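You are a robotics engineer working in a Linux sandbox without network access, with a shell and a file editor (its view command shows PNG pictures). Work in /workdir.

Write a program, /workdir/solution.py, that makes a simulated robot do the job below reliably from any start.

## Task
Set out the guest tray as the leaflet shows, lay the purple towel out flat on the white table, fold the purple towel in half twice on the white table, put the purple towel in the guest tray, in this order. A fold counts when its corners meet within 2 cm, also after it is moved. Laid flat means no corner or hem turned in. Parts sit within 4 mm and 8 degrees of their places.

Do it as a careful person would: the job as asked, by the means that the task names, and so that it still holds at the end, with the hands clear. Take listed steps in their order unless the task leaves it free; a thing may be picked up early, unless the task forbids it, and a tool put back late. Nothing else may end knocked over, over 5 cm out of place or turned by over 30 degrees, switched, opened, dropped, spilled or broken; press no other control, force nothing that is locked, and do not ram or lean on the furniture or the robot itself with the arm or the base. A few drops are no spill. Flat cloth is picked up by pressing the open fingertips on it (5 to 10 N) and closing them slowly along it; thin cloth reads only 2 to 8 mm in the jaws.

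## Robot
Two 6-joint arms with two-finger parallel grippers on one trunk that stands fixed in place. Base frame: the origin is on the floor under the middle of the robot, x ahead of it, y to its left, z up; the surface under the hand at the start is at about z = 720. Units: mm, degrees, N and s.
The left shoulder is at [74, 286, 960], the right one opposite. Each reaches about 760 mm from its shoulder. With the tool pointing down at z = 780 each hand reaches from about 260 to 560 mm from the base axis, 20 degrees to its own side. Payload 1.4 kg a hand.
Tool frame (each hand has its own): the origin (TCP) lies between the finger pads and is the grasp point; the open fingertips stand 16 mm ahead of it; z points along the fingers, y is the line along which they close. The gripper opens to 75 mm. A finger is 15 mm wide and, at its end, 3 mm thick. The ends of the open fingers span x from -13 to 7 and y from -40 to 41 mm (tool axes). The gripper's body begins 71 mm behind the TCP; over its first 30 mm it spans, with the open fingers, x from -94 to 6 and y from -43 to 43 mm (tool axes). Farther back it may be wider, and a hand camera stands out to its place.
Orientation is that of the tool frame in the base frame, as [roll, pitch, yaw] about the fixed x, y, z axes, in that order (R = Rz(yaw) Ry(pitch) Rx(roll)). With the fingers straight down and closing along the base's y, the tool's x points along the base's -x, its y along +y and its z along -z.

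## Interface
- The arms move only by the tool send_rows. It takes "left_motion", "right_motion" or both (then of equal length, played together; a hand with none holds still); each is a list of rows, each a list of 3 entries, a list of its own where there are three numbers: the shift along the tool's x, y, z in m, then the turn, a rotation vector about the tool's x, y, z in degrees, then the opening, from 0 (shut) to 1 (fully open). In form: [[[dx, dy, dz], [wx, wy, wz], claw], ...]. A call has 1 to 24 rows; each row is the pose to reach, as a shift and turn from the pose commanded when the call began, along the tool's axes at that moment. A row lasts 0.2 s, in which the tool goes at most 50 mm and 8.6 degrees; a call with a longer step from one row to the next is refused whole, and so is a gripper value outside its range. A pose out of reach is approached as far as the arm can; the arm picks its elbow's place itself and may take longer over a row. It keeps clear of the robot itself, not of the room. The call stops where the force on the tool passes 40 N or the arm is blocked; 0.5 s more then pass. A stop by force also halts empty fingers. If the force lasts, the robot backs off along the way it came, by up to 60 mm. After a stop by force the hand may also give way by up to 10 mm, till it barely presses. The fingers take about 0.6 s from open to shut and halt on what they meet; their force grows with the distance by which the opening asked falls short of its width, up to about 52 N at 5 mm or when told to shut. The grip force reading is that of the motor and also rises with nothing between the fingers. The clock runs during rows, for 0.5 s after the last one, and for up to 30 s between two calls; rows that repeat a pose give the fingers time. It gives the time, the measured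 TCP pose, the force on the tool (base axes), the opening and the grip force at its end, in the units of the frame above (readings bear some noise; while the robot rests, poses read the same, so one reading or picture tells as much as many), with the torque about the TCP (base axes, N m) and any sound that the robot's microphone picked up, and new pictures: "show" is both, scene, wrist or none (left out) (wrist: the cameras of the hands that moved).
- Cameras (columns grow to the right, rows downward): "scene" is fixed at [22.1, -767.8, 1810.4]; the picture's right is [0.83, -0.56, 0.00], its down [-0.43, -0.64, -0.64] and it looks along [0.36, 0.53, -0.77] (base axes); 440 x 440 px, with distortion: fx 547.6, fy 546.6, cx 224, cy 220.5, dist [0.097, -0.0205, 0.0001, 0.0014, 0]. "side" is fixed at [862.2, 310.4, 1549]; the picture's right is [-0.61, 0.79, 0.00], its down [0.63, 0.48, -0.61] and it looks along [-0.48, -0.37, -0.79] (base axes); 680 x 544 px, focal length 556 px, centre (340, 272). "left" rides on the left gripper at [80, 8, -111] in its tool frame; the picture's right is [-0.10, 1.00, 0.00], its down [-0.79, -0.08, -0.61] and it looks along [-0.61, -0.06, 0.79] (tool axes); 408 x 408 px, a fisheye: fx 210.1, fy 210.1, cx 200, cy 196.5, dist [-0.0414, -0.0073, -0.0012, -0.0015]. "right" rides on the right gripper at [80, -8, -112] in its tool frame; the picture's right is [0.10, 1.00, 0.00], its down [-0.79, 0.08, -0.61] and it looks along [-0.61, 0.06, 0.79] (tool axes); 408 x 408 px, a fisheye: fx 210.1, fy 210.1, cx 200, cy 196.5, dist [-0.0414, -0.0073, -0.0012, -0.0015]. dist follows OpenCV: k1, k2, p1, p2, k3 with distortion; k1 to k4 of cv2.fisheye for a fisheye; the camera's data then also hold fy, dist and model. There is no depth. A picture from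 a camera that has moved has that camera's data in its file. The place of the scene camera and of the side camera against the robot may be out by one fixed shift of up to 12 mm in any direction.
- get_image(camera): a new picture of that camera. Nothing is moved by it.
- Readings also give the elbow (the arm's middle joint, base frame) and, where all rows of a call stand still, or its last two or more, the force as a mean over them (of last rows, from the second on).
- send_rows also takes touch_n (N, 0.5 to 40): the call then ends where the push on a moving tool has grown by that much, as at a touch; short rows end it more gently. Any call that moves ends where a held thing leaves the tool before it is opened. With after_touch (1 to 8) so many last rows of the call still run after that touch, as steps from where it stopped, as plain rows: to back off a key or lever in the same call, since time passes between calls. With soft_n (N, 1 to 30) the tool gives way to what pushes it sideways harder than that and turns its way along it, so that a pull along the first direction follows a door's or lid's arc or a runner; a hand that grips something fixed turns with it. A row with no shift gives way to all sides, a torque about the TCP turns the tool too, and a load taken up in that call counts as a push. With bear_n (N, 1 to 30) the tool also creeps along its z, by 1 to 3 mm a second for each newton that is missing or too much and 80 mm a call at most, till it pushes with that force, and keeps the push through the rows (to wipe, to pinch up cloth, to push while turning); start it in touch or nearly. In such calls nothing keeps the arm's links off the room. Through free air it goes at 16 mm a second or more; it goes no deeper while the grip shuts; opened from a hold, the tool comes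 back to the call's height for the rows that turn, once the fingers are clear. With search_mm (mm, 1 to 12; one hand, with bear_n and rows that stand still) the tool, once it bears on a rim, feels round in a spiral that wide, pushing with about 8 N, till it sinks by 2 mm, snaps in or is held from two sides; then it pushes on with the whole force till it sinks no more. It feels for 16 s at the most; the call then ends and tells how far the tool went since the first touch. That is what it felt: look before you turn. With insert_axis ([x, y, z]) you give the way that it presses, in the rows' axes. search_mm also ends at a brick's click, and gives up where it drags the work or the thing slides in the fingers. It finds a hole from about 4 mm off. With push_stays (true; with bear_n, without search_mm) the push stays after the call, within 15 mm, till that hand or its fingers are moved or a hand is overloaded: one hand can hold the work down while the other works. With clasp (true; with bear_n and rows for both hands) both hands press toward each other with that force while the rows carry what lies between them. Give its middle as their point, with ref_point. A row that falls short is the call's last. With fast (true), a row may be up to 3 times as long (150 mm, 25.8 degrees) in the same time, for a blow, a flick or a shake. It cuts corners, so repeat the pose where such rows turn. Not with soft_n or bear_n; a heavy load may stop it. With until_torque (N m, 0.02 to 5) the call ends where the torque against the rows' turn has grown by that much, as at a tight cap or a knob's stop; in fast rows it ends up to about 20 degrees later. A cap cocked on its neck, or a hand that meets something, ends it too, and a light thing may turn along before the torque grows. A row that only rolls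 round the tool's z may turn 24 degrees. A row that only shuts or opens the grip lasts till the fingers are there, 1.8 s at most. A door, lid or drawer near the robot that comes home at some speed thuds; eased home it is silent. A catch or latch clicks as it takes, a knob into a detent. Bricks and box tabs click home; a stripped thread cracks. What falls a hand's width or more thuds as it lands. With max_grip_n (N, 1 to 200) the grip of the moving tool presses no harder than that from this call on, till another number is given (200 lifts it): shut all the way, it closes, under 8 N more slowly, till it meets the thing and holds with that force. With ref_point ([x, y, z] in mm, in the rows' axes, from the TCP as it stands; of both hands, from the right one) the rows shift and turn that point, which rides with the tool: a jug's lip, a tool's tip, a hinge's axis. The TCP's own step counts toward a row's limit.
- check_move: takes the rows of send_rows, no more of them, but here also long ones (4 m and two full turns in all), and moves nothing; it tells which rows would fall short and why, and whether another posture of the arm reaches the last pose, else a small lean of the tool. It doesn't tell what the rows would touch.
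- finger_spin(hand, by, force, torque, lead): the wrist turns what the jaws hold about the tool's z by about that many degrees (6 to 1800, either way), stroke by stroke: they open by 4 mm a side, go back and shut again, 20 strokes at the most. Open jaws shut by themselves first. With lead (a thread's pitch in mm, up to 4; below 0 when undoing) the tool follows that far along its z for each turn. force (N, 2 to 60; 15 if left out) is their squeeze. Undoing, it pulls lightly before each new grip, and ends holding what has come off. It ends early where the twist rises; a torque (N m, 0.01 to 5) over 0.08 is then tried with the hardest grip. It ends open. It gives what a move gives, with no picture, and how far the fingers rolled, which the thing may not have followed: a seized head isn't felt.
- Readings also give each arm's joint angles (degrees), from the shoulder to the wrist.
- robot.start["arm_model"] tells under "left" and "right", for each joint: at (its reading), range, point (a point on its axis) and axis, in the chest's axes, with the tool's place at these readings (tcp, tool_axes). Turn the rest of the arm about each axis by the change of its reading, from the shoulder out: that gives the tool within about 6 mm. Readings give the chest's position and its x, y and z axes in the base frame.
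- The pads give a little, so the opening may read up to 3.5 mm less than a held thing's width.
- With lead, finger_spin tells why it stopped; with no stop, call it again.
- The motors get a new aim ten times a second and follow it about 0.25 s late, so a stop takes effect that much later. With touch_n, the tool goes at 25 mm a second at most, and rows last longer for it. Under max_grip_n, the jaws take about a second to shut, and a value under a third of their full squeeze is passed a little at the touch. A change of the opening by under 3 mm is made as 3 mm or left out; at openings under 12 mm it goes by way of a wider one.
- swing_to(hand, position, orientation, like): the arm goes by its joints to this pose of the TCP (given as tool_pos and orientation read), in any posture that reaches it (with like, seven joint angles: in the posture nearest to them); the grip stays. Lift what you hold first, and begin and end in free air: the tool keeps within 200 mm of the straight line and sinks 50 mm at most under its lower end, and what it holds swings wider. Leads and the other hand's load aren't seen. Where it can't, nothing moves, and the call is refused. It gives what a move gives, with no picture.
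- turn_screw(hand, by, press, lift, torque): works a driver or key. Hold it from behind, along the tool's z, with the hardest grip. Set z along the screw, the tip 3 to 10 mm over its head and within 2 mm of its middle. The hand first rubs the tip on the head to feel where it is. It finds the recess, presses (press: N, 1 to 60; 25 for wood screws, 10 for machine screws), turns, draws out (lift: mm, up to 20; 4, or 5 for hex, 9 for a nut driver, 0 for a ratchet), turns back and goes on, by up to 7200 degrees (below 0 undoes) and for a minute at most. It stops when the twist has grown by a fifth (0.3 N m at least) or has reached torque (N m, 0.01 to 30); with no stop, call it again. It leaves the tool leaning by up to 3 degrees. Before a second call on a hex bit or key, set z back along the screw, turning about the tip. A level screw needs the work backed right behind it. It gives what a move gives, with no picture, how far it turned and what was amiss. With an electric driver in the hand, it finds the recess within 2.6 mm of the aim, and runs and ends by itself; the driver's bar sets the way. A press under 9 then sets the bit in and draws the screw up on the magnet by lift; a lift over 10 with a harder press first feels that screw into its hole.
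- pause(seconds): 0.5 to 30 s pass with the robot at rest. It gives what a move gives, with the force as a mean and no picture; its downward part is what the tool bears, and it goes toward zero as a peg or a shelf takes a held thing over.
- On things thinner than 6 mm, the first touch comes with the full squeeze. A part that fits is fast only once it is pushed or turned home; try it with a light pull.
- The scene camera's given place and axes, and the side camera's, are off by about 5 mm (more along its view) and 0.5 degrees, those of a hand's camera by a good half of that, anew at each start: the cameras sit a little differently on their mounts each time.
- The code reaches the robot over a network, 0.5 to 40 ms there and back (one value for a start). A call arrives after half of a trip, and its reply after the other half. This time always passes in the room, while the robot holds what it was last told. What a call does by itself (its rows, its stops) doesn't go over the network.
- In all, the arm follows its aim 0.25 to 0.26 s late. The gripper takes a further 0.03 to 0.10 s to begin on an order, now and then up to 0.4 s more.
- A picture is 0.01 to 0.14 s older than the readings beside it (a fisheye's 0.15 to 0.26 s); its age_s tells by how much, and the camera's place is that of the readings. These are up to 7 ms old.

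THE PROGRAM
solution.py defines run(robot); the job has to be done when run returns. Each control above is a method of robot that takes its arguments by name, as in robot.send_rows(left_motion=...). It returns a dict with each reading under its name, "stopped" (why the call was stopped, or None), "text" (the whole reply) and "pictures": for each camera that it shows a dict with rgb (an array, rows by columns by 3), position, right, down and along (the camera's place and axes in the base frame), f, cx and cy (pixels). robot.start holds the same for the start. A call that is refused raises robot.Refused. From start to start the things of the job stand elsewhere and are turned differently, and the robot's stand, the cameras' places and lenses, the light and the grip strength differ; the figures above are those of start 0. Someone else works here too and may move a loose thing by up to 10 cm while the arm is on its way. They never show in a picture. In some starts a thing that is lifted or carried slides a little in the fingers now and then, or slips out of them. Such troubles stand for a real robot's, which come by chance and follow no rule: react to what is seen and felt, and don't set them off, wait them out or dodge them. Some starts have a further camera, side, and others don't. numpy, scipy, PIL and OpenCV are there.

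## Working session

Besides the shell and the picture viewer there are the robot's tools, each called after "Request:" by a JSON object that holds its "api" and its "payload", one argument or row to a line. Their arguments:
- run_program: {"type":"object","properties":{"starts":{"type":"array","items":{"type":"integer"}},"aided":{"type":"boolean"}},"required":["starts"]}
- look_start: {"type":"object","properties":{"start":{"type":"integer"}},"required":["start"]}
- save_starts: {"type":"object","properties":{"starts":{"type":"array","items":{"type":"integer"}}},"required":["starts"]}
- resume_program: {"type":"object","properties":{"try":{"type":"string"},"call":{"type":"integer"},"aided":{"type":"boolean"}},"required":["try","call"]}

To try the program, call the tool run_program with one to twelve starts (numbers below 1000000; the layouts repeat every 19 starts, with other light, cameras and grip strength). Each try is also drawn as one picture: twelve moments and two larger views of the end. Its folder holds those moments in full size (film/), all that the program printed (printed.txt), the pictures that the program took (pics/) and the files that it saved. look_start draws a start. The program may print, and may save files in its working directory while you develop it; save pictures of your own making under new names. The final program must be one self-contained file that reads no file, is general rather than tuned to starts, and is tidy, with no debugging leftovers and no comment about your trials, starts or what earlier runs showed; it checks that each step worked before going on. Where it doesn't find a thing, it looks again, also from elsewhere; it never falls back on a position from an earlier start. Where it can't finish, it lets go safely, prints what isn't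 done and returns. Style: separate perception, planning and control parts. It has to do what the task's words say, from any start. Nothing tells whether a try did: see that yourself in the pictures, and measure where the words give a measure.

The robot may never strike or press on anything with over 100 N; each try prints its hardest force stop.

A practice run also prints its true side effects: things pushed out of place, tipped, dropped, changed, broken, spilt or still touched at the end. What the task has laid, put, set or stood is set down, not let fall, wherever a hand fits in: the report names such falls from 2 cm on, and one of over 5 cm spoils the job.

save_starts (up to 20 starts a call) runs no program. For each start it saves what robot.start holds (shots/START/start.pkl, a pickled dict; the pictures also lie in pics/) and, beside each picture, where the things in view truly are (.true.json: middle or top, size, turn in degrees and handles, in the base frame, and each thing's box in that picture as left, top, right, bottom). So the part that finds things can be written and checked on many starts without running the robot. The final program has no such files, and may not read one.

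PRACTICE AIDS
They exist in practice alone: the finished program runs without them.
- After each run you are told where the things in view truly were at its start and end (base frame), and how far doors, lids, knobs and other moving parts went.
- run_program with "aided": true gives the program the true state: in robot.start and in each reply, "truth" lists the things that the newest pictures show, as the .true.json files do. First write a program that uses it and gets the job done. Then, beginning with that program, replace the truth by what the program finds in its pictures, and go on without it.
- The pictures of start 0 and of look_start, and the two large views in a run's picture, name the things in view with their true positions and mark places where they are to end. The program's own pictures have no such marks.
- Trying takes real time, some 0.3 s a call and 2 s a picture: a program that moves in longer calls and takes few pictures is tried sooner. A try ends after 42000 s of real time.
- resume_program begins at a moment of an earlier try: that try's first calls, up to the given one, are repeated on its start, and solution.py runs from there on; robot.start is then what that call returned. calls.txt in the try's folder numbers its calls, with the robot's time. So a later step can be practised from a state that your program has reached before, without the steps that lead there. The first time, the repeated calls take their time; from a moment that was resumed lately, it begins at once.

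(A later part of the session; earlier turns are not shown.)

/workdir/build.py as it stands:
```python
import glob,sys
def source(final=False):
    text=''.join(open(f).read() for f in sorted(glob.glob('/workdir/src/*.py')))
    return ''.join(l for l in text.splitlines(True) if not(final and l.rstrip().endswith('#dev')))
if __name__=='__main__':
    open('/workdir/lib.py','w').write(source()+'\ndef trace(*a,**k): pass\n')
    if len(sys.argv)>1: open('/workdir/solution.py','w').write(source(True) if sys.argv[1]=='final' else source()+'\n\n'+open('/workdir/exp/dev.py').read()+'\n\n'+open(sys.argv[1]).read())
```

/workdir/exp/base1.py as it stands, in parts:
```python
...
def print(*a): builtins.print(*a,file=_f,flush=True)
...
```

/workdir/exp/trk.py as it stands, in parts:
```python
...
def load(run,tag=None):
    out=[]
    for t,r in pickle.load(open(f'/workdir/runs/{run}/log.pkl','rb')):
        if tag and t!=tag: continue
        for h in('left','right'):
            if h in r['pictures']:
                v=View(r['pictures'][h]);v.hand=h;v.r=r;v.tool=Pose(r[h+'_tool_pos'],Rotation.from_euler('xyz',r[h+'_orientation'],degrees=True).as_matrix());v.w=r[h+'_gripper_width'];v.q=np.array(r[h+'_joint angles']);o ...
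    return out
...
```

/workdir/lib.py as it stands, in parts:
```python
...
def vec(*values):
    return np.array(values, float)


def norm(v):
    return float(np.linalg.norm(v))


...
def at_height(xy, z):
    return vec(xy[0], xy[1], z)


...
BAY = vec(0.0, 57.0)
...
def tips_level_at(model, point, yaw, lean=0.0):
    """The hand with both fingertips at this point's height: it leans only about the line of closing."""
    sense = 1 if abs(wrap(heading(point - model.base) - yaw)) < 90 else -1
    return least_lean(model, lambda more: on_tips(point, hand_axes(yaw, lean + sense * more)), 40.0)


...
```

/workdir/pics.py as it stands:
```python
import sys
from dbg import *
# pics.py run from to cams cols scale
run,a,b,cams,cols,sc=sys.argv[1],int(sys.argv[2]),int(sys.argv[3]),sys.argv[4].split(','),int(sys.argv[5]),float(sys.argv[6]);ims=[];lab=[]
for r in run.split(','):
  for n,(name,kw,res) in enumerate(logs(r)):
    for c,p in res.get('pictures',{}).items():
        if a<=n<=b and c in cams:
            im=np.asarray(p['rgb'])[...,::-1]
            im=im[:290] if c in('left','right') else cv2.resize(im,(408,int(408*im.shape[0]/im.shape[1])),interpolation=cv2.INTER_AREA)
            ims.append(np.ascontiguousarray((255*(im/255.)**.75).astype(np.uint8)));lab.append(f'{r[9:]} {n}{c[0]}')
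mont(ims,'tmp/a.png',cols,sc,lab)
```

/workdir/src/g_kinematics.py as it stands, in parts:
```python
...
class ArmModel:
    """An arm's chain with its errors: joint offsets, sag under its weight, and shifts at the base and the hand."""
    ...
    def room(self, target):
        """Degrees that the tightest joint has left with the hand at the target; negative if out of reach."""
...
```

View /workdir/tmp/b.png

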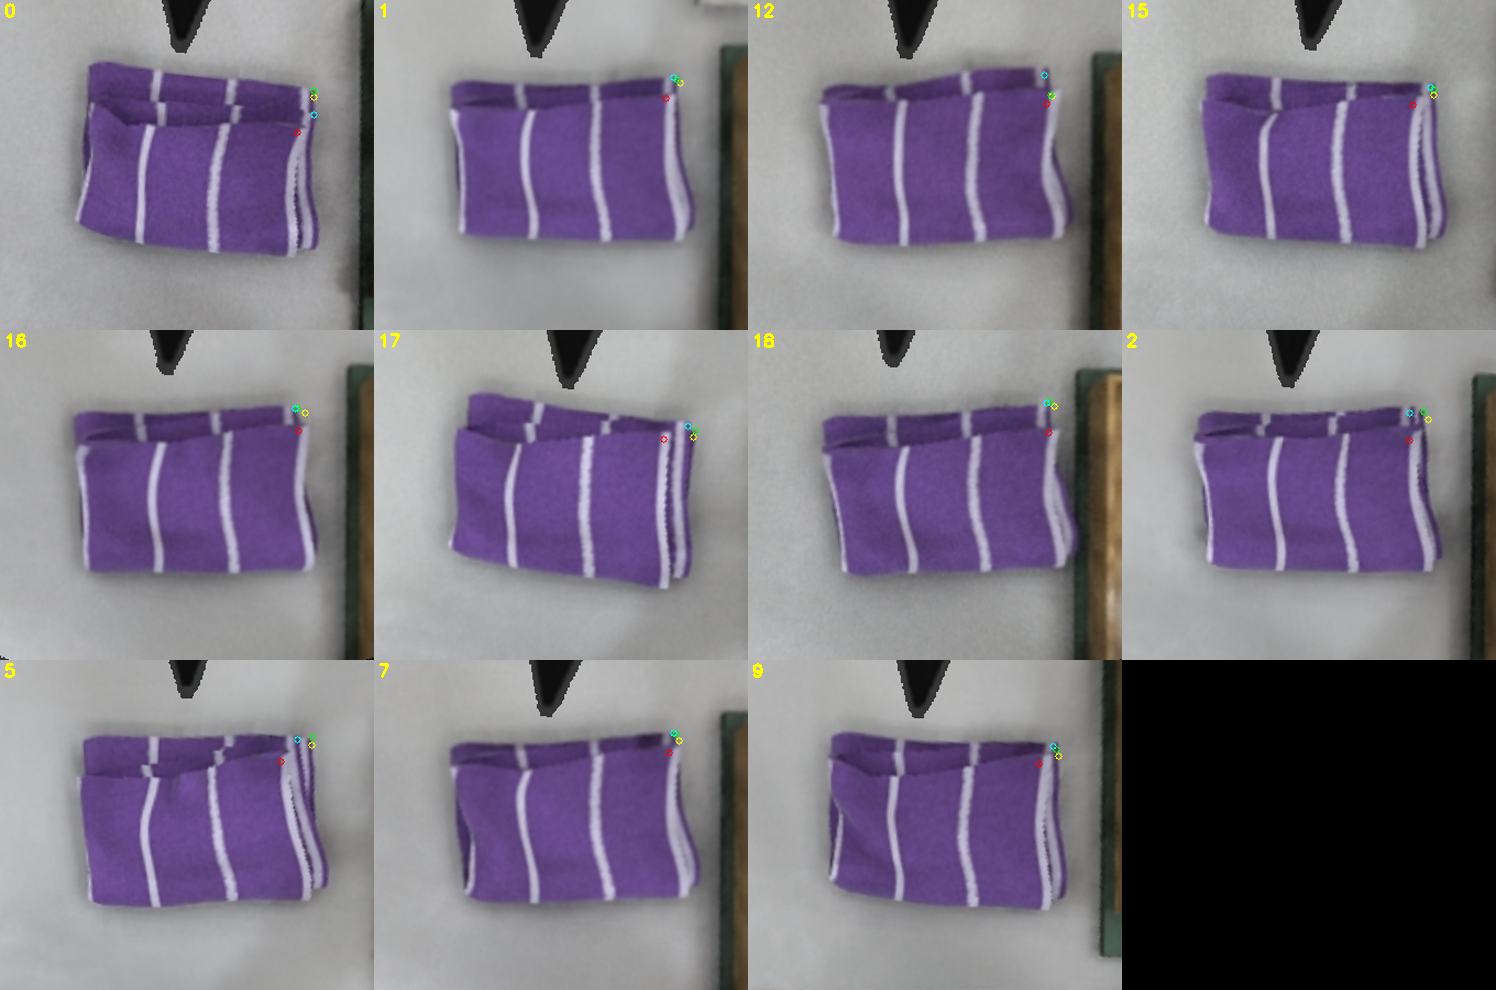

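View /workdir/tmp/a.png

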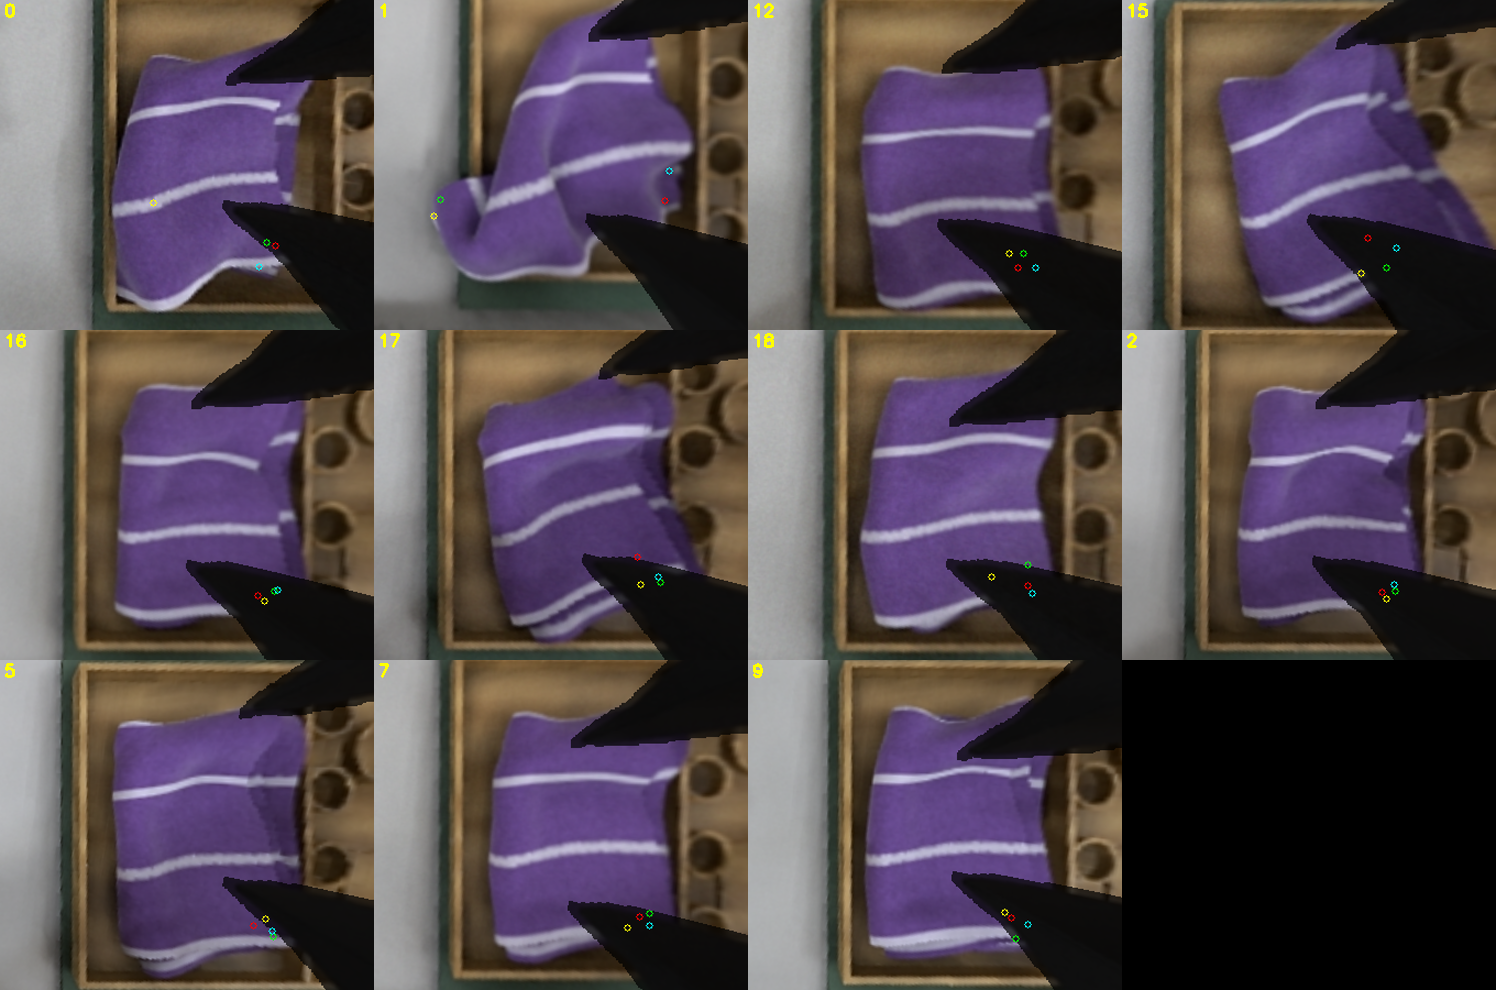

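```bash
cd /workdir && cat runs/018_start16/out.txt | cut -c1-220 | sed -n 1,200p | grep -n "" | sed -n 1,75p
```

```text
1:#16 t=25 w=85 taught
2:variant (26, 10, 66, 10, 4) yb 100.69999999999999
3:#21 t=33 w=109 survey [[637,171],[646,428],[413,452],[430,202]] [209,234] [250,257] TRUE [[638,160,727],[647,431,723],[405,456,725],[424,199,723]] 0.55
4:#23 t=37 w=127 pressed [614,303,720] [0,0,9] |
5:#25 t=39 w=158 drawn [620,301] -2 | [660,291] 0 | [661,291,723] [0,0,2] z 720
6:#31 t=46 w=192 survey [[672,158],[694,422],[414,457],[431,204]] [246,282] [253,265] TRUE [[673,153,727],[696,422,723],[408,458,725],[424,198,723]] 0.64
7:#33 t=49 w=208 pressed [439,332,719] [-2,-1,7] |
8:#34 t=53 w=242 drawn [445,332] 4 | [250,281] 0 | [286,282,722] [2,0,8] z 719
9:#40 t=59 w=269 survey [[676,160],[674,422],[269,419],[282,146]] [395,404] [273,262] TRUE [[681,156,727],[678,425,723],[262,417,725],[274,142,723]] 0.99
10:#42 t=64 w=285 pressed [298,205,721] [0,0,6] |
11:#43 t=66 w=296 drawn [300,204] 1 | [259,203] 1 | [284,201,722] [0,2,6] z 721
12:#49 t=73 w=321 survey [[662,155],[662,417],[262,421],[262,144]] [401,401] [276,262] TRUE [[668,153,727],[668,420,723],[255,419,725],[254,142,723]] 1.0
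13:#49 t=73 w=321 TOWEL FLAT [[668, 153, 727], [668, 420, 723], [255, 419, 725], [254, 142, 723]] sides [267 413 277 414] top 728.0 open 1.0
14:#52 t=80 w=340 corner [262,145] [262,142] TRUE [[668,153,727],[668,420,723],[255,419,725],[254,142,723]] 1.0
15:#53 t=80 w=341 corner [262,421] [260,423] TRUE [[668,153,727],[668,420,723],[255,419,725],[254,142,723]] 1.0
16:#56 t=84 w=355 pressed [266,156,716] [-1,0,7] | [263,400,720] [-2,-1,9] |
17:#57 t=86 w=375 pinched [278,155,716] [-2,-3,11] 4.1 | [275,399,720] [-1,0,7] 3.1 |
18:#60 t=90 w=418 goal [498,144] [512,145]
19:#61 t=90 w=419 goal [496,426] [505,413] TRUE [[505,138,727],[506,407,723],[253,413,959],[247,149,941]] 0.65
20:#63 t=94 w=459 goal [512,145] [509,125]
21:#64 t=94 w=460 goal [505,413] [500,409] TRUE [[505,138,727],[500,408,723],[435,414,799],[429,164,796]] 0.52
22:#64 t=94 w=460 short right loop -8.3 stripe 4.5 tip 72 46 792 w 4.0
23:#64 t=94 w=460 short left loop 28.9 stripe 26.2 tip 64 4 783 w 3.1
24:#66 t=95 w=475 goal [509,125] [509,123]
25:#67 t=95 w=477 goal [500,409] [500,408] TRUE [[505,138,727],[500,408,723],[448,408,799],[443,150,792]] 0.51
26:#67 t=95 w=477 short right loop -10.9 stripe 2.6 tip 59 32 787 w 4.0
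27:#67 t=95 w=477 short left loop 11.6 stripe 15.7 tip 51 10 783 w 3.1
28:#69 t=96 w=490 goal [509,123] [509,123]
29:#70 t=96 w=491 goal [500,408] [500,408] TRUE [[505,138,727],[500,408,723],[451,405,799],[449,146,791]] 0.51
30:#70 t=96 w=491 short right loop -12.3 stripe 2.0 tip 54 28 786 w 4.0
31:#70 t=96 w=491 short left loop 8.4 stripe 11.7 tip 48 13 783 w 3.1
32:#73 t=100 w=522 goal [509,123] [508,118]
33:#74 t=100 w=523 goal [500,408] [499,405] TRUE [[505,138,727],[500,408,723],[465,407,756],[470,148,749]] 0.51
34:#74 t=100 w=523 short right loop -18.3 stripe -3.6 tip 33 32 744 w 4.0
35:#74 t=100 w=523 short left loop 6.8 stripe 10.2 tip 35 9 739 w 3.1
36:#79 t=110 w=558 survey [[503,140],[489,410],[286,417],[296,132]] [206,204] [285,270] TRUE [[505,138,725],[500,408,723],[493,411,729],[505,140,738]] 0.52
37:#79 t=110 w=558 TOWEL FOLD1 [[505, 138, 725], [500, 408, 723], [493, 411, 729], [505, 140, 738]] sides [270   9 271  13] top 738.0 open 0.52
38:#81 t=114 w=580 pressed [318,275,724] [-2,0,8] |
39:#83 t=118 w=642 drawn [322,275] 0 | [381,419] -45 | [375,411,724] [-2,-2,4] z 725
40:#89 t=125 w=678 survey [[408,181],[588,385],[451,532],[262,329]] [208,201] [278,273] TRUE [[411,178,725],[596,378,723],[593,384,729],[411,181,738]] 0.52
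41:#91 t=129 w=696 pressed [474,305,723] [1,0,6] |
42:#92 t=133 w=763 drawn [478,305] -46 | [411,172] -90 | [430,173,727] [4,-1,6] z 723
43:#98 t=141 w=807 survey [[564,157],[565,359],[285,339],[293,131]] [272,280] [208,202] TRUE [[293,128,725],[563,148,723],[566,154,729],[295,129,738]] 0.51
44:#98 t=141 w=807 TOWEL TURNED [[293, 128, 725], [563, 148, 723], [566, 154, 729], [295, 129, 738]] sides [270   9 272  13] top 738.0 open 0.51
45:#101 t=148 w=828 corner [294,132] [294,134] TRUE [[293,128,725],[563,148,723],[566,154,729],[295,129,738]] 0.51
46:#102 t=148 w=829 corner [286,339] None TRUE [[293,128,725],[563,148,723],[566,154,729],[295,129,738]] 0.51
47:#105 t=152 w=865 pressed [300,155,722] [-2,-3,11] | [299,316,723] [-3,0,8] |
48:#107 t=155 w=921 pinched [318,163,722] [-2,-4,7] 7.7 | [315,315,728] [-1,2,11] 8.5 |
49:#110 t=158 w=976 goal [455,151] [473,166]
50:#111 t=158 w=978 goal [438,346] [458,364] TRUE [[270,135,837],[468,148,723],[471,155,729],[278,149,869]] 0.38
51:#113 t=161 w=1020 goal [473,166] [468,153]
52:#114 t=161 w=1022 goal [458,364] [458,361] TRUE [[360,162,795],[462,146,723],[465,153,729],[368,175,828]] 0.28
53:#114 t=161 w=1022 short right loop 11.5 stripe None tip 92 38 792 w 7.4
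54:#114 t=161 w=1022 short left loop 31.3 stripe None tip 85 24 780 w 7.6
55:#116 t=163 w=1049 goal [468,153] [463,149]
56:#117 t=163 w=1051 goal [458,361] [457,357] TRUE [[364,155,752],[460,145,723],[464,152,729],[374,167,784]] 0.27
57:#117 t=163 w=1051 short right loop 4.1 stripe None tip 84 30 747 w 7.2
58:#117 t=163 w=1051 short left loop 16.3 stripe None tip 71 24 745 w 7.6
59:#122 t=173 w=1108 survey [[462,168],[454,360],[319,345],[323,137]] [142,136] [208,192] TRUE [[444,151,751],[460,145,723],[464,152,728],[464,154,734]] 0.27
60:#122 t=173 w=1108 TOWEL FOLD2 [[444, 151, 751], [460, 145, 723], [464, 152, 728], [464, 154, 734]] sides [32  9  6 26] top 764.0 open 0.27
61:#126 t=181 w=1143 pressed [377,309,728] [-1,0,10] |
62:#127 t=184 w=1195 pinched [376,302,729] [-1,-1,10] 16.2 |
63:#131 t=192 w=1342 over [256,-4,938] 14.9 TRUE [[208,-81,823],[247,-82,784],[240,-92,805],[224,-98,818]] 0.1
64:#134 t=196 w=1429 down [385,-7,756] 14.9 [-1,0,1] TRUE [[256,-79,763],[250,-85,737],[260,-92,749],[261,-96,757]] 0.21
65:#136 t=200 w=1491 opened [409,-9,744] 66.2 [-3,2,8]
66:#139 t=203 w=1523 TOWEL END [[254, -77, 763], [249, -83, 737], [258, -92, 746], [259, -95, 757]] sides [27 15 11 19] top 779.0 open 0.25
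```

```bash
cd /workdir && cat > t36.py <<'E'
import re,sys,numpy as np,glob
np.set_printoptions(precision=0,suppress=True,linewidth=250)
run=sys.argv[1];tag=sys.argv[2]
for f in sorted(glob.glob(f'runs/{run}_start*/out.txt')):
    L=open(f).read().split('\n');idx=[i for i,l in enumerate(L) if 'TOWEL '+tag in l]
    if not idx: continue
    i=idx[0];fin=np.array(eval(re.search(r'(\[\[.*?\]\])',L[i])[1]),float)
    j=max(k for k in range(i) if 'short right' in L[k]);low=np.array(eval(re.search(r'TRUE (\[\[.*?\]\])',L[j-1])[1]),float)
    tip=[list(map(float,re.search(r'loop (\S+) stripe (\S+) tip (\S+) (\S+) (\S+) w (\S+)',L[j+k].replace('None','nan')).groups())) for k in(0,1)]
    g=[eval('('+re.search(r'goal (\[.*?\] \S+)',L[j-2+k])[1].replace(' ',',')+')') for k in(0,1)];g=[np.array(b if b else a,float) for a,b in g]
    way=np.array([g[1][1]-g[0][1],g[0][0]-g[1][0]]);way/=np.linalg.norm(way);A=np.array([[way[0],way[1],0],[-way[1],way[0],0],[0,0,1]])
    k=max(k for k in range(i) if 'pinched' in L[k]);pin=re.findall(r'\[(-?\d+),(-?\d+),(\d{3})\] \S+ (\S+)',L[k])
    o=1 if tag=='FOLD2' else 0
    rel=lambda C:((C-C[o])@A.T).round().astype(int).tolist()
    s=lambda v:str(v).replace(' ','')
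    a,b=(0,3) if o else (3,2)
    print(f.split('start')[1][:-8].rjust(3),'tipR',tip[0][2:5],'tipL',tip[1][2:5],'loop',tip[0][0],tip[1][0],'low',s(rel(low)[a]),s(rel(low)[b]),'fin',s(rel(fin)[a]),s(rel(fin)[b]),s(rel(fin)[2 if o else 1]),'goalerr',s(((np.r_[g[0],0]-low[o])@A.T)[:2].round()),'moved',s((fin[o]-low[o])[:2]),'w',tip[0][5],tip[1][5])
E
python t36.py 018 FOLD2 | sed 's/\.0//g'; python t36.py 017 FOLD2 | sed 's/\.0//g'; python - <<'E'
import json,glob
for k in range(0,19,3):
    for f in glob.glob(f'/workdir/shots/{k}/pics/*scene*.true.json'):
        d=json.load(open(f));d=d if isinstance(d,list) else d.get('things',d)
        for t in d:
            if t['name']=='purple towel': print(k,t['own_corners'])
E
```

```text
  0 tipR [80, 29, 751] tipL [71, 27, 747] loop 42.3 40.4 low [-79,17,26] [-77,13,56] fin [-33,12,27] [-16,-1,12] [6,1,6] goalerr [10.9.] moved [1.] w 8.4 5.8
  1 tipR [83, 34, 751] tipL [65, 27, 746] loop 8.1 8.7 low [-98,19,28] [-90,16,58] fin [-14,13,26] [5,6,15] [3,3,6] goalerr [3.4.] moved [0.] w 10.4 6.7
 12 tipR [77, 37, 753] tipL [63, 24, 748] loop -17.4 9.5 low [-88,22,32] [-79,18,67] fin [-7,5,29] [19,7,9] [1,1,5] goalerr [1.3.] moved [0.] w 6.4 7.4
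 15 tipR [76, 34, 751] tipL [73, 29, 747] loop 16.9 18.6 low [-74,23,24] [-69,13,59] fin [-9,19,30] [7,3,12] [5,0,6] goalerr [7.8.] moved [-1.-1.] w 6 4.5
 16 tipR [84, 30, 747] tipL [71, 24, 745] loop 4.1 16.3 low [-96,13,29] [-85,24,61] fin [-16,6,28] [4,9,11] [4,7,5] goalerr [3.4.] moved [0.] w 7.2 7.6
 17 tipR [69, 35, 751] tipL [67, 27, 746] loop 11.9 18.1 low [-68,23,24] [-61,8,59] fin [-6,26,26] [9,6,13] [6,-1,5] goalerr [9.] moved [0.] w 6.5 4.1
 18 tipR [83, 30, 751] tipL [71, 26, 745] loop 9.3 18.5 low [-86,14,30] [-94,12,42] fin [-24,6,28] [3,7,16] [4,4,5] goalerr [3.3.] moved [0.-1.] w 7 8
  2 tipR [68, 27, 748] tipL [63, 23, 746] loop 11.8 10.5 low [-67,25,24] [-67,23,46] fin [-18,18,38] [7,17,17] [7,4,6] goalerr [6.10.] moved [0.] w 7.4 7.2
  5 tipR [68, 29, 750] tipL [72, 27, 744] loop 19.5 24 low [-65,25,28] [-64,34,56] fin [-15,28,34] [5,13,14] [7,-1,5] goalerr [4.6.] moved [0.] w 6.1 6.1
  7 tipR [76, 34, 751] tipL [67, 28, 746] loop 6.3 15.4 low [-84,16,24] [-71,10,59] fin [-10,10,31] [7,5,13] [6,3,5] goalerr [7.4.] moved [0.] w 6.2 7
  9 tipR [77, 32, 749] tipL [65, 28, 747] loop 14.9 21 low [-84,23,27] [-78,16,54] fin [-8,18,28] [9,5,13] [6,2,5] goalerr [8.7.] moved [0.] w 7.1 4.6
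  0 tipR [-11, 19, 757] tipL [47, 26, 749] loop nan 10.2 low [-179,119,0] [7,14,50] fin [-181,120,0] [30,15,0] [-6,-5,5] goalerr [5.9.] moved [0.] w 2.6 8.4
  1 tipR [56, 52, 750] tipL [59, 28, 750] loop -22.7 0.5 low [-67,4,25] [-75,2,36] fin [6,6,26] [23,4,7] [-3,-7,3] goalerr [-4.-24.] moved [4.-4.] w 7.4 7
 15 tipR [51, 26, 750] tipL [50, 26, 746] loop 8.7 9.6 low [-191,110,6] [-52,27,52] fin [-193,110,7] [17,9,9] [-3,-6,6] goalerr [0.8.] moved [0.] w 2.7 4.3
 16 tipR [51, 37, 746] tipL [51, 32, 747] loop nan 6 low [-156,47,6] [-57,12,30] fin [-171,52,2] [35,9,6] [4,-3,5] goalerr [7.-8.] moved [0.-1.] w 3.4 4
 17 tipR [17, 25, 748] tipL [51, 26, 747] loop 25.9 9.2 low [-19,18,23] [-18,13,35] fin [-14,12,19] [22,16,8] [-8,-6,5] goalerr [2.-3.] moved [0.] w 3.4 7
 18 tipR [63, 42, 757] tipL [70, 28, 750] loop -17.6 5 low [-73,5,34] [-79,-4,44] fin [-7,1,26] [24,-3,6] [-6,-14,0] goalerr [-2.-20.] moved [0.] w 7.7 8.6
  2 tipR [58, 29, 751] tipL [60, 27, 747] loop -17.4 6.9 low [-57,13,22] [-71,4,36] fin [-5,2,20] [23,5,11] [-3,-6,4] goalerr [-3.-2.] moved [0.] w 7.9 7.2
  3 tipR [51, 25, 750] tipL [51, 30, 747] loop -3.2 6.3 low [-58,16,19] [-58,17,42] fin [3,12,28] [17,11,12] [-1,-4,5] goalerr [-0.6.] moved [2.-1.] w 8.1 7.4
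  5 tipR [49, 57, 750] tipL [51, 30, 749] loop -17.2 -3.2 low [-200,145,3] [-66,17,26] fin [-201,144,3] [-68,11,20] [-3,-6,4] goalerr [-5.-25.] moved [1.1.] w 3.8 5.2
  7 tipR [47, 45, 753] tipL [59, 27, 747] loop -21.4 5.8 low [-54,1,29] [-63,1,33] fin [-8,-3,21] [24,7,7] [-4,-10,2] goalerr [-3.-26.] moved [2.-1.] w 7.8 6.2
  9 tipR [55, 50, 753] tipL [59, 23, 747] loop -14.2 10.6 low [-65,10,25] [-73,10,38] fin [2,5,24] [22,8,6] [-5,-7,4] goalerr [-2.-21.] moved [0.] w 8 7.3
0 [[713.0, 147.0, 727.0], [669.0, 414.0, 723.0], [427.0, 391.0, 725.0], [495.0, 143.0, 723.0]]
3 [[630.0, -70.0, 727.0], [698.0, 193.0, 723.0], [467.0, 269.0, 725.0], [429.0, 14.0, 723.0]]
6 [[579.0, 47.0, 727.0], [663.0, 305.0, 723.0], [438.0, 396.0, 725.0], [384.0, 144.0, 723.0]]
9 [[662.0, 192.0, 727.0], [714.0, 458.0, 723.0], [479.0, 522.0, 725.0], [456.0, 265.0, 723.0]]
12 [[585.0, 42.0, 727.0], [668.0, 300.0, 723.0], [442.0, 391.0, 725.0], [389.0, 138.0, 723.0]]
15 [[658.0, 8.0, 727.0], [719.0, 272.0, 723.0], [486.0, 343.0, 725.0], [455.0, 87.0, 723.0]]
18 [[573.0, 177.0, 727.0], [598.0, 447.0, 723.0], [358.0, 486.0, 725.0], [362.0, 228.0, 723.0]]
```

```bash
cd /workdir && grep -n "FOLD2\|goal\|pinched" runs/018_start7/out.txt | tail -12 | cut -c1-60; ls runs/018_start7 runs/018_start7/film; python - <<'E'
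import json,glob
f=glob.glob('/workdir/shots/0/pics/*scene*.true.json')[0]
d=json.load(open(f));d=d if isinstance(d,list) else d.get('things',d)
for t in d: print(t)
E
```

```text
29:#71 t=98 w=504 goal [499,422] [499,422] TRUE [[505,153,72
32:#73 t=99 w=522 goal [510,142] [511,140]
33:#74 t=99 w=523 goal [499,422] [499,423] TRUE [[506,153,72
48:#107 t=156 w=891 pinched [330,169,726] [-2,-3,4] 6.2 | [3
49:#110 t=159 w=942 goal [457,160] [485,158]
50:#111 t=159 w=944 goal [434,341] [469,359] TRUE [[276,140,
51:#113 t=162 w=989 goal [485,158] [484,151]
52:#114 t=162 w=991 goal [469,359] [470,358] TRUE [[372,156,
55:#116 t=163 w=1023 goal [484,151] [483,150]
56:#117 t=163 w=1025 goal [470,358] None TRUE [[391,157,747]
60:#122 t=174 w=1087 TOWEL FOLD2 [[465, 155, 754], [476, 146
62:#127 t=185 w=1178 pinched [392,296,729] [-1,0,10] 16.4 |
runs/018_start7:
calls.txt
film
film.png
log.pkl
out.txt
pics
printed.txt
solution.py

runs/018_start7/film:
00_0s.png
01_18s.png
02_30s.png
03_48s.png
04_64s.png
05_77s.png
06_96s.png
07_110s.png
08_133s.png
09_159s.png
10_179s.png
11_202s.png
{'name': 'small shampoo bottle', 'centre': [465.0, -385.0, 770.0], 'size': [31.0, 31.0, 85.0], 'yaw': -83.0, 'tilt': 0, 'foot_top_z': [728.0, 813.0], 'box': [285, 318, 303, 349]}
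{'name': 'small conditioner bottle', 'centre': [530.0, -315.0, 770.0], 'size': [31.0, 31.0, 85.0], 'yaw': -84.0, 'tilt': 0, 'foot_top_z': [728.0, 813.0], 'box': [289, 279, 306, 309]}
{'name': 'small body wash bottle', 'centre': [530.0, -385.0, 770.0], 'size': [31.0, 31.0, 85.0], 'yaw': -97.0, 'tilt': 0, 'foot_top_z': [728.0, 813.0], 'box': [308, 303, 327, 333]}
{'name': 'small lotion bottle', 'centre': [465.0, -315.0, 770.0], 'size': [31.0, 31.0, 85.0], 'yaw': -97.0, 'tilt': 0, 'foot_top_z': [728.0, 813.0], 'box': [265, 293, 282, 324]}
{'name': 'china soap dish', 'centre': [375.0, -323.0, 736.0], 'size': [55.0, 79.0, 16.0], 'yaw': -88.0, 'tilt': 0, 'foot_top_z': [728.0, 744.0], 'box': [221, 321, 262, 358]}
{'name': 'guest soap', 'centre': [290.0, -395.0, 739.0], 'size': [38.0, 62.0, 23.0], 'yaw': -92.0, 'tilt': 0, 'foot_top_z': [728.0, 751.0], 'box': [210, 371, 244, 403]}
{'name': 'cotton pad jar', 'centre': [387.0, -403.0, 756.0], 'size': [48.0, 48.0, 56.0], 'yaw': -90.0, 'tilt': 0, 'foot_top_z': [728.0, 784.0], 'box': [256, 344, 282, 378]}
{'name': 'wooden jar lid', 'centre': [278.0, -320.0, 737.0], 'size': [49.0, 49.0, 18.0], 'yaw': -88.0, 'tilt': 0, 'foot_top_z': [728.0, 746.0], 'box': [191, 349, 214, 373]}
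{'name': 'purple towel', 'centre': [584.0, 277.0, 733.0], 'corners': [[427.0, 391.0, 725.0], [495.0, 143.0, 723.0], [713.0, 147.0, 727.0], [669.0, 414.0, 723.0]], 'top_z': 763.0, 'own_corners': [[713.0, 147.0, 727.0], [669.0, 414.0, 723.0], [427.0, 391.0, 725.0], [495.0, 143.0, 723.0]], 'lies_open': 0.53, 'box': [144, 111, 244, 178]}
{'name': 'white table', 'top': [615.0, -260.0, 720.0], 'size': [1480.0, 820.0], 'yaw': -90.0}
{'name': 'guest tray', 'top': [405.0, -55.0, 734.0], 'size': [180.0, 256.0], 'yaw': -90.0}
{'name': 'green work board', 'centre': [395.0, -190.0, 724.0], 'size': [480.0, 330.0, 8.0], 'yaw': -90.0, 'tilt': 0, 'foot_top_z': [720.0, 728.0], 'box': [123, 216, 341, 423]}
{'name': 'bamboo guest tray', 'centre': [405.0, -112.0, 741.0], 'size': [306.0, 268.0, 26.0], 'yaw': -90.0, 'tilt': 0, 'foot_top_z': [728.0, 754.0], 'box': [135, 215, 286, 345]}
{'name': 'guest tray leaflet', 'centre': [755.0, -262.0, 853.0], 'size': [420.0, 193.0, 265.0], 'yaw': -97.0, 'tilt': 0, 'foot_top_z': [720.0, 985.0], 'box': [290, 106, 451, 331]}
```

```bash
cd /workdir && python build.py exp/e15.py >/dev/null; cat > t37.py <<'E'
from dbg import *
import json
for k in range(19):
    st=pickle.load(open(f'shots/{k}/start.pkl','rb'))
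    T=None
    for f in glob.glob(f'shots/{k}/pics/*.true.json'):
        d=json.load(open(f));d=d if isinstance(d,list) else d.get('things',d)
        for t in d:
            if t['name']=='bamboo guest tray': T=np.array(t['centre'][:2])
    out=[]
    for side in('left','right'):
        m=ArmModel(st,side)
        for dx,yaw in((-70,-90),(70,-90),(0,0),(-70,90),(70,90)):
            p=tips_level_at(m,at_height(T+BAY+vec(dx,0),745),yaw);r=m.room(p)
            out.append(f'{np.degrees(np.arccos(-p.R[2,2])):2.0f}' if r>4 else ' x')
        out.append('|')
    print(f'{k:2d}',T+BAY,*out, 'side' if 'side' in st['pictures'] else '')
E
python t37.py
```

```text
 0 [405. -55.]  0 21  4  x  x |  x  9  0  0  0 | side
 1 [355. -55.]  0  8  0  x  x |  x 18  0  0  0 | side
 2 [ 355. -105.]  0 19  5  x  x |  x  0  0  0  0 | side
 3 [ 355. -205.] 19 40  x  x  x |  8  0  0  0  0 | side
 4 [ 355. -105.]  0 19  5  x  x |  x  0  0  0  0 | side
 5 [ 355. -155.]  8 29 21  x  x |  2  0  0  0  0 | side
 6 [ 355. -105.]  0 19  5  x  x | 21  0  0  0  0 | side
 7 [355.  -5.]  0  0  0  x  x |  x  x  0  0  0 | side
 8 [ 355. -105.]  0 19  5  x  x | 21  0  0  0  0 | side
 9 [455.  -5.]  0 28  6  x 35 |  x 24  4  0 25 | side
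10 [ 355. -155.]  8 29 21  x  x |  2  0  0  0  0 | side
11 [ 355. -105.]  0 19  5  x  x | 21  0  0  0  0 | side
12 [ 355. -105.]  0 19  5  x  x |  x  0  0  0  0 | side
13 [ 355. -105.]  0 19  5  x  x |  x  0  0  0  0 | side
14 [ 355. -105.]  0 19  5  x  x |  x  0  0  0  0 | side
15 [ 405. -155.] 14  x 31  x  x |  x  0  0  0  0 | side
16 [355.  -5.]  0  0  0  x  x |  x  x  0  0  0 | side
17 [ 355. -155.]  8 29 21  x  x |  2  0  0  0  0 | side
18 [355.  -5.]  0  0  0  x  x |  x  x  0  0  0 | side
```

```bash
cd /workdir && for s in 12 16 2 7 9 5 17 15 18; do grep -h "TOWEL FOLD2\|TOWEL END\| over \| down \|opened" runs/018_start$s/out.txt | python -c "
import sys,re,numpy as np
o=['$s']
for l in sys.stdin:
    m=re.search(r'(\[\[.*?\]\])',l)
    if m:
        C=np.array(eval(m[1]));D=C-C[1]
        if 'FOLD2' in l: D=np.c_[D[:,1],-D[:,0],D[:,2]]
        o.append(('F2 ' if 'FOLD2' in l else l.split()[3])+str(D[[0,2,3]].tolist()).replace(' ',''))
print(*o)"; done; python pics.py 018_start16,018_start9,018_start12,018_start2 129 140 side,scene,left 4 0.9
```

```text
12 F2 [[5,7,29],[1,-1,5],[7,-19,9]] over[[-36,-21,56],[-8,-13,18],[-20,-37,44]] down[[-13,-10,25],[0,-13,3],[-12,-24,24]] TOWEL[[-13,-8,25],[0,-13,1],[-13,-24,24]]
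16 F2 [[6,16,28],[7,-4,5],[9,-4,11]] over[[-39,1,39],[-7,-10,21],[-23,-16,34]] down[[6,6,26],[10,-7,12],[11,-11,20]] TOWEL[[5,6,26],[9,-9,9],[10,-12,20]]
2 F2 [[17,19,38],[4,-7,6],[17,-6,17]] over[[-45,-4,48],[-13,-12,18],[-27,-12,33]] down[[5,5,29],[7,-7,6],[13,-7,16]] TOWEL[[6,4,28],[7,-8,7],[13,-7,16]]
7 F2 [[9,11,31],[3,-6,5],[5,-7,13]] over[[-47,-19,59],[-11,-18,21],[-32,-25,34]] down[[10,-11,23],[14,-19,1],[3,-19,8]] TOWEL[[10,-11,23],[13,-20,2],[2,-20,11]]
9 F2 [[18,7,28],[2,-6,5],[5,-9,13]] over[[-49,-17,67],[-13,-10,12],[-34,-15,33]] down[[-4,-6,31],[-23,-11,9],[-10,-21,20]] TOWEL[[-5,-6,31],[-24,-10,8],[-11,-21,19]]
5 F2 [[28,15,34],[-1,-7,5],[13,-5,14]] over[[-55,8,51],[-8,-14,14],[-24,-8,32]] down[[-7,10,28],[-17,-7,3],[-11,-7,14]] TOWEL[[-6,11,28],[-16,-7,2],[-11,-6,15]]
17 F2 [[27,2,26],[-2,-6,5],[5,-10,13]] over[[-47,1,72],[-7,-16,20],[-21,-18,42]] down[[26,4,33],[4,-17,27],[9,-15,35]] TOWEL[[25,3,34],[2,-18,26],[7,-16,34]]
15 F2 [[19,9,30],[0,-5,6],[3,-7,12]] over[[-52,2,68],[-26,-9,18],[-45,-20,53]] down[[32,-6,44],[6,-22,16],[24,-33,33]] TOWEL[[32,-6,42],[5,-23,16],[23,-32,34]]
18 F2 [[5,24,28],[4,-4,5],[7,-3,16]] over[[-64,-33,75],[-23,-44,43],[-50,-49,60]] down[[-7,-34,10],[12,-33,0],[-14,-38,1]] TOWEL[[-8,-33,10],[11,-33,0],[-15,-37,0]]
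```

View /workdir/tmp/a.png

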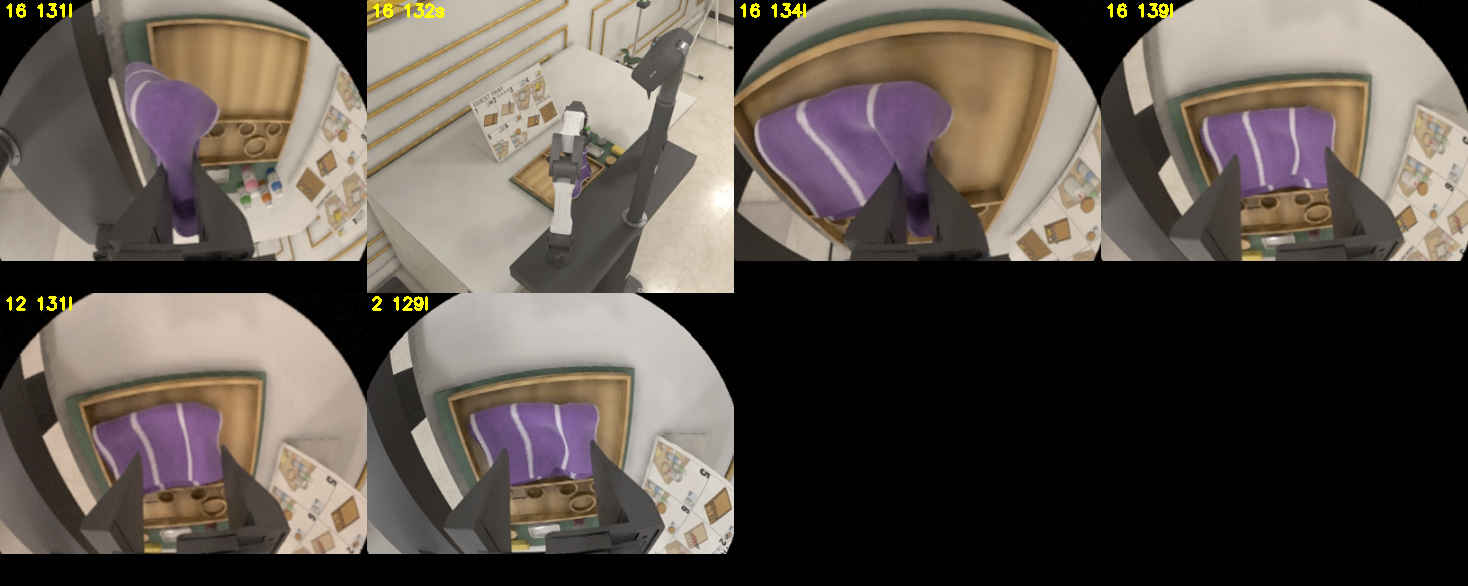

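```bash
cd /workdir && cat > t38.py <<'E'
import re,sys,numpy as np,glob
for run in sys.argv[1:]:
  for f in sorted(glob.glob(f'runs/{run}_start*/out.txt')):
    L=open(f).read().split('\n');idx=[i for i,l in enumerate(L) if 'TOWEL FOLD1' in l]
    if not idx: continue
    i=idx[0];C=np.array(eval(re.search(r'(\[\[.*?\]\])',L[i])[1]),float)
    w=C[1]-C[0];w=w[:2]/np.linalg.norm(w[:2]);A=np.array([[w[1],-w[0]],w])
    o=[f.split('start')[1][:-8].rjust(3)]
    for side,d in(('right',C[3]-C[0]),('left',C[2]-C[1])):
        rows=[re.search(r'loop (\S+) stripe (\S+) tip (\S+) (\S+) (\S+) w (\S+)',l.replace('None','nan')).groups() for l in L[:i] if 'short '+side in l]
        o.append(' '.join(f'({float(r[0]):.0f} {float(r[1]):.0f} t{r[2]},{r[3]})' for r in(rows[0],rows[-2],rows[-1]))+f' w{rows[-1][5]} => '+str((A@d[:2]).round().astype(int).tolist())+' |')
    print(*o)
E
python t38.py 018 017
```

```text
  0 (10 12 t68,42) (8 1 t43,30) (nan -10 t23,29) w3.8 => [15, 6] | (34 28 t72,4) (9 10 t53,12) (11 5 t38,7) w2.6 => [0, 6] |
  1 (9 15 t76,44) (0 3 t45,29) (-4 -9 t21,31) w4.1 => [9, 5] | (33 33 t67,3) (5 10 t45,12) (2 5 t33,9) w3.3 => [-2, 0] |
 12 (5 13 t75,44) (0 1 t44,28) (-1 -6 t25,30) w3.9 => [7, 6] | (31 28 t58,3) (8 8 t44,8) (6 6 t28,12) w3.0 => [-2, -2] |
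 15 (15 15 t72,37) (15 2 t43,29) (3 -9 t20,30) w3.9 => [14, 7] | (32 28 t69,9) (11 10 t51,13) (13 6 t36,13) w2.7 => [0, 4] |
 16 (-8 4 t72,46) (-12 2 t54,28) (-18 -4 t33,32) w4.0 => [0, 2] | (29 26 t64,4) (8 12 t48,13) (7 10 t35,9) w3.1 => [-7, 3] |
 17 (12 9 t75,41) (13 7 t49,30) (3 -7 t23,30) w3.8 => [16, 11] | (23 23 t64,5) (12 13 t50,14) (10 6 t36,13) w2.9 => [2, 4] |
 18 (-2 10 t70,47) (-3 2 t47,29) (-6 -9 t24,34) w3.8 => [6, 5] | (32 29 t67,9) (8 11 t44,12) (4 6 t32,7) w3.8 => [-3, 3] |
  2 (6 4 t68,44) (7 3 t53,28) (0 -5 t29,34) w3.8 => [4, 3] | (20 22 t66,6) (10 12 t55,12) (3 6 t40,9) w3.6 => [-5, 7] |
  5 (12 14 t71,33) (4 -1 t40,28) (6 -5 t27,29) w3.8 => [5, 5] | (22 23 t64,3) (6 4 t51,13) (7 3 t38,8) w2.9 => [1, 7] |
  7 (3 9 t75,40) (-1 -2 t46,29) (11 -2 t34,31) w3.5 => [2, 5] | (24 23 t67,5) (7 7 t54,12) (5 6 t41,14) w2.7 => [-2, 7] |
  9 (11 9 t69,43) (4 -1 t45,28) (nan -4 t31,31) w4.0 => [5, 7] | (33 28 t66,4) (9 9 t46,12) (11 9 t31,12) w3.1 => [-2, 5] |
  0 (10 13 t67,34) (14 4 t50,18) (15 -0 t35,23) w3.8 => [2, -6] | (25 23 t70,13) (7 5 t42,21) (10 3 t30,20) w2.9 => [4, -6] |
  1 (8 12 t72,37) (9 4 t50,24) (5 -4 t32,23) w4.1 => [3, 0] | (11 17 t55,14) (3 2 t41,22) (1 -4 t27,24) w3.0 => [8, -4] |
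 15 (20 19 t71,30) (19 4 t47,20) (15 -2 t26,26) w3.9 => [6, 0] | (31 27 t68,17) (11 5 t40,19) (13 4 t26,24) w2.8 => [3, 0] |
 16 (-8 6 t70,38) (-8 2 t56,21) (-13 -1 t42,23) w3.8 => [-6, -4] | (20 21 t68,13) (4 7 t44,21) (4 6 t30,19) w2.9 => [2, -2] |
 17 (26 24 t73,35) (5 2 t44,20) (3 -4 t28,23) w4.0 => [2, -3] | (37 31 t66,17) (12 4 t37,20) (16 4 t24,22) w2.9 => [4, -8] |
 18 (1 10 t69,39) (-13 -7 t49,23) (-4 -8 t45,22) w3.8 => [6, -1] | (17 20 t69,17) (-12 -9 t48,19) (-8 -10 t37,19) w4.2 => [13, -3] |
  2 (7 12 t69,39) (8 4 t51,19) (-1 -6 t28,26) w4.0 => [4, -1] | (19 21 t63,11) (7 2 t45,23) (8 -0 t31,18) w3.7 => [5, -3] |
  3 (14 14 t69,32) (14 3 t51,21) (22 2 t39,19) w4.0 => [1, -2] | (18 20 t64,20) (6 2 t44,18) (10 1 t29,21) w3.4 => [3, -2] |
  5 (16 18 t68,27) (8 1 t45,23) (18 1 t36,19) w5.8 => [3, -2] | (24 22 t58,13) (13 3 t30,20) (19 2 t18,20) w2.9 => [8, -7] |
  7 (9 16 t73,31) (2 -1 t48,23) (9 -2 t35,21) w3.5 => [0, -3] | (28 26 t65,12) (12 4 t43,22) (17 2 t26,20) w2.7 => [10, -4] |
  9 (5 11 t70,35) (5 2 t51,20) (nan -1 t33,23) w3.8 => [-2, 0] | (32 27 t64,12) (11 5 t35,23) (16 4 t22,25) w2.9 => [8, -5] |
```

```bash
cd /workdir && cat ed.py dry.py build.py; grep -n "survey\|drawn" runs/018_start3/out.txt | cut -c1-200
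```

```text
def sub(f,a,b,c=1):
    f='/workdir/'+f;s=open(f).read();assert s.count(a)>=1,(f,a);open(f,'w').write(s.replace(a,b) if c==0 else s.replace(a,b,c))
def between(f,a,b,new):
    f='/workdir/'+f;s=open(f).read();i=s.index(a);j=s.index(b,i) if b else len(s);open(f,'w').write(s[:i]+new+s[j:])
"""kinematic dry run: python dry.py start [start...]"""
import sys,os,json,glob,pickle,runpy
from lib import *
class Refused(Exception): pass
class Fake:
    Refused=Refused;fake=True
    def __init__(s,k):
        s.start=pickle.load(open(f'/workdir/shots/{k%19}/start.pkl','rb'));T={}
        for f in glob.glob(f'/workdir/shots/{k%19}/pics/*.true.json'):
            for t in json.load(open(f))['things']: T[t['name']]=t
        s.start['truth']=list(T.values());s.start['stopped']=None;s.r={k:v for k,v in s.start.items() if k!='truth'};s.m={h:ArmModel(s.start,h) for h in('left','right')}
    def send_rows(s,**kw):
        r=dict(s.r);n=0
        for h in s.m:
            rows=kw.get(h+'_motion')
            if not rows: continue
            n=len(rows);assert n<=24
            p0=read_pose(r,h);last=Pose();q=s.m[h].joints_of(r,h)
            for d,w,g in rows:
                P=Pose(np.array(d)*1000,turn(w));st=last.step_to(P);assert norm(st[:3])<50 and norm(st[3:])<8.6,st;last=P
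                qq=q;q=s.m[h].solve(p0@P,q,s.m[h].chain);assert q is not None,(h,qq,(p0@P).p,d);lim=s.m[h].limits
                if (q<lim[:,0]+2).any() or (q>lim[:,1]-2).any(): s.limit(h,q,(p0@P).p)
            P=p0@P;r[h+'_tool_pos']=P.p;r[h+'_orientation']=Rotation.from_matrix(P.R).as_euler('xyz',degrees=True);r[h+'_joint angles']=np.insert(q,2,0);r[h+'_gripper_width']=max(g*75,4.)
        r['clock']+=n*.2+.5;s.r=r;return r
    def limit(s,h,q,p):
        if s.r['clock']!=getattr(s,'lc',-1) and getattr(s,'nl',0)<3: print('   LIMIT',round(s.r['clock']),h,q.round(),p.round());s.nl=getattr(s,'nl',0)+1
        s.lc=s.r['clock']
    def pause(s,seconds): return s.r
    def get_image(s,camera): return {'pictures':{camera:s.start['pictures'][camera]}}
for k in map(int,sys.argv[1:]):
    d=f'/workdir/tmp/dry_start{k}';os.makedirs(d,exist_ok=True);os.chdir(d);print('=====',k)
    runpy.run_path('/workdir/solution.py')['run'](Fake(k))
import glob,sys
def source(final=False):
    text=''.join(open(f).read() for f in sorted(glob.glob('/workdir/src/*.py')))
    return ''.join(l for l in text.splitlines(True) if not(final and l.rstrip().endswith('#dev')))
if __name__=='__main__':
    open('/workdir/lib.py','w').write(source()+'\ndef trace(*a,**k): pass\n')
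    if len(sys.argv)>1: open('/workdir/solution.py','w').write(source(True) if sys.argv[1]=='final' else source()+'\n\n'+open('/workdir/exp/dev.py').read()+'\n\n'+open(sys.argv[1]).read())
3:#21 t=31 w=102 survey [[630,-61],[694,193],[473,268],[438,20]] [209,234] [251,263] TRUE [[630,-70,727],[698,193,723],[467,269,725],[429,14,723]] 0.54
5:#24 t=38 w=160 drawn [478,141] -8 | [250,136] 0 | [274,131,722] [1,1,6] z 719
6:#30 t=44 w=191 survey [[634,-52],[673,209],[272,262],[261,-8]] [376,405] [272,265] TRUE [[635,-62,727],[677,207,723],[265,261,725],[253,-13,723]] 0.98
```

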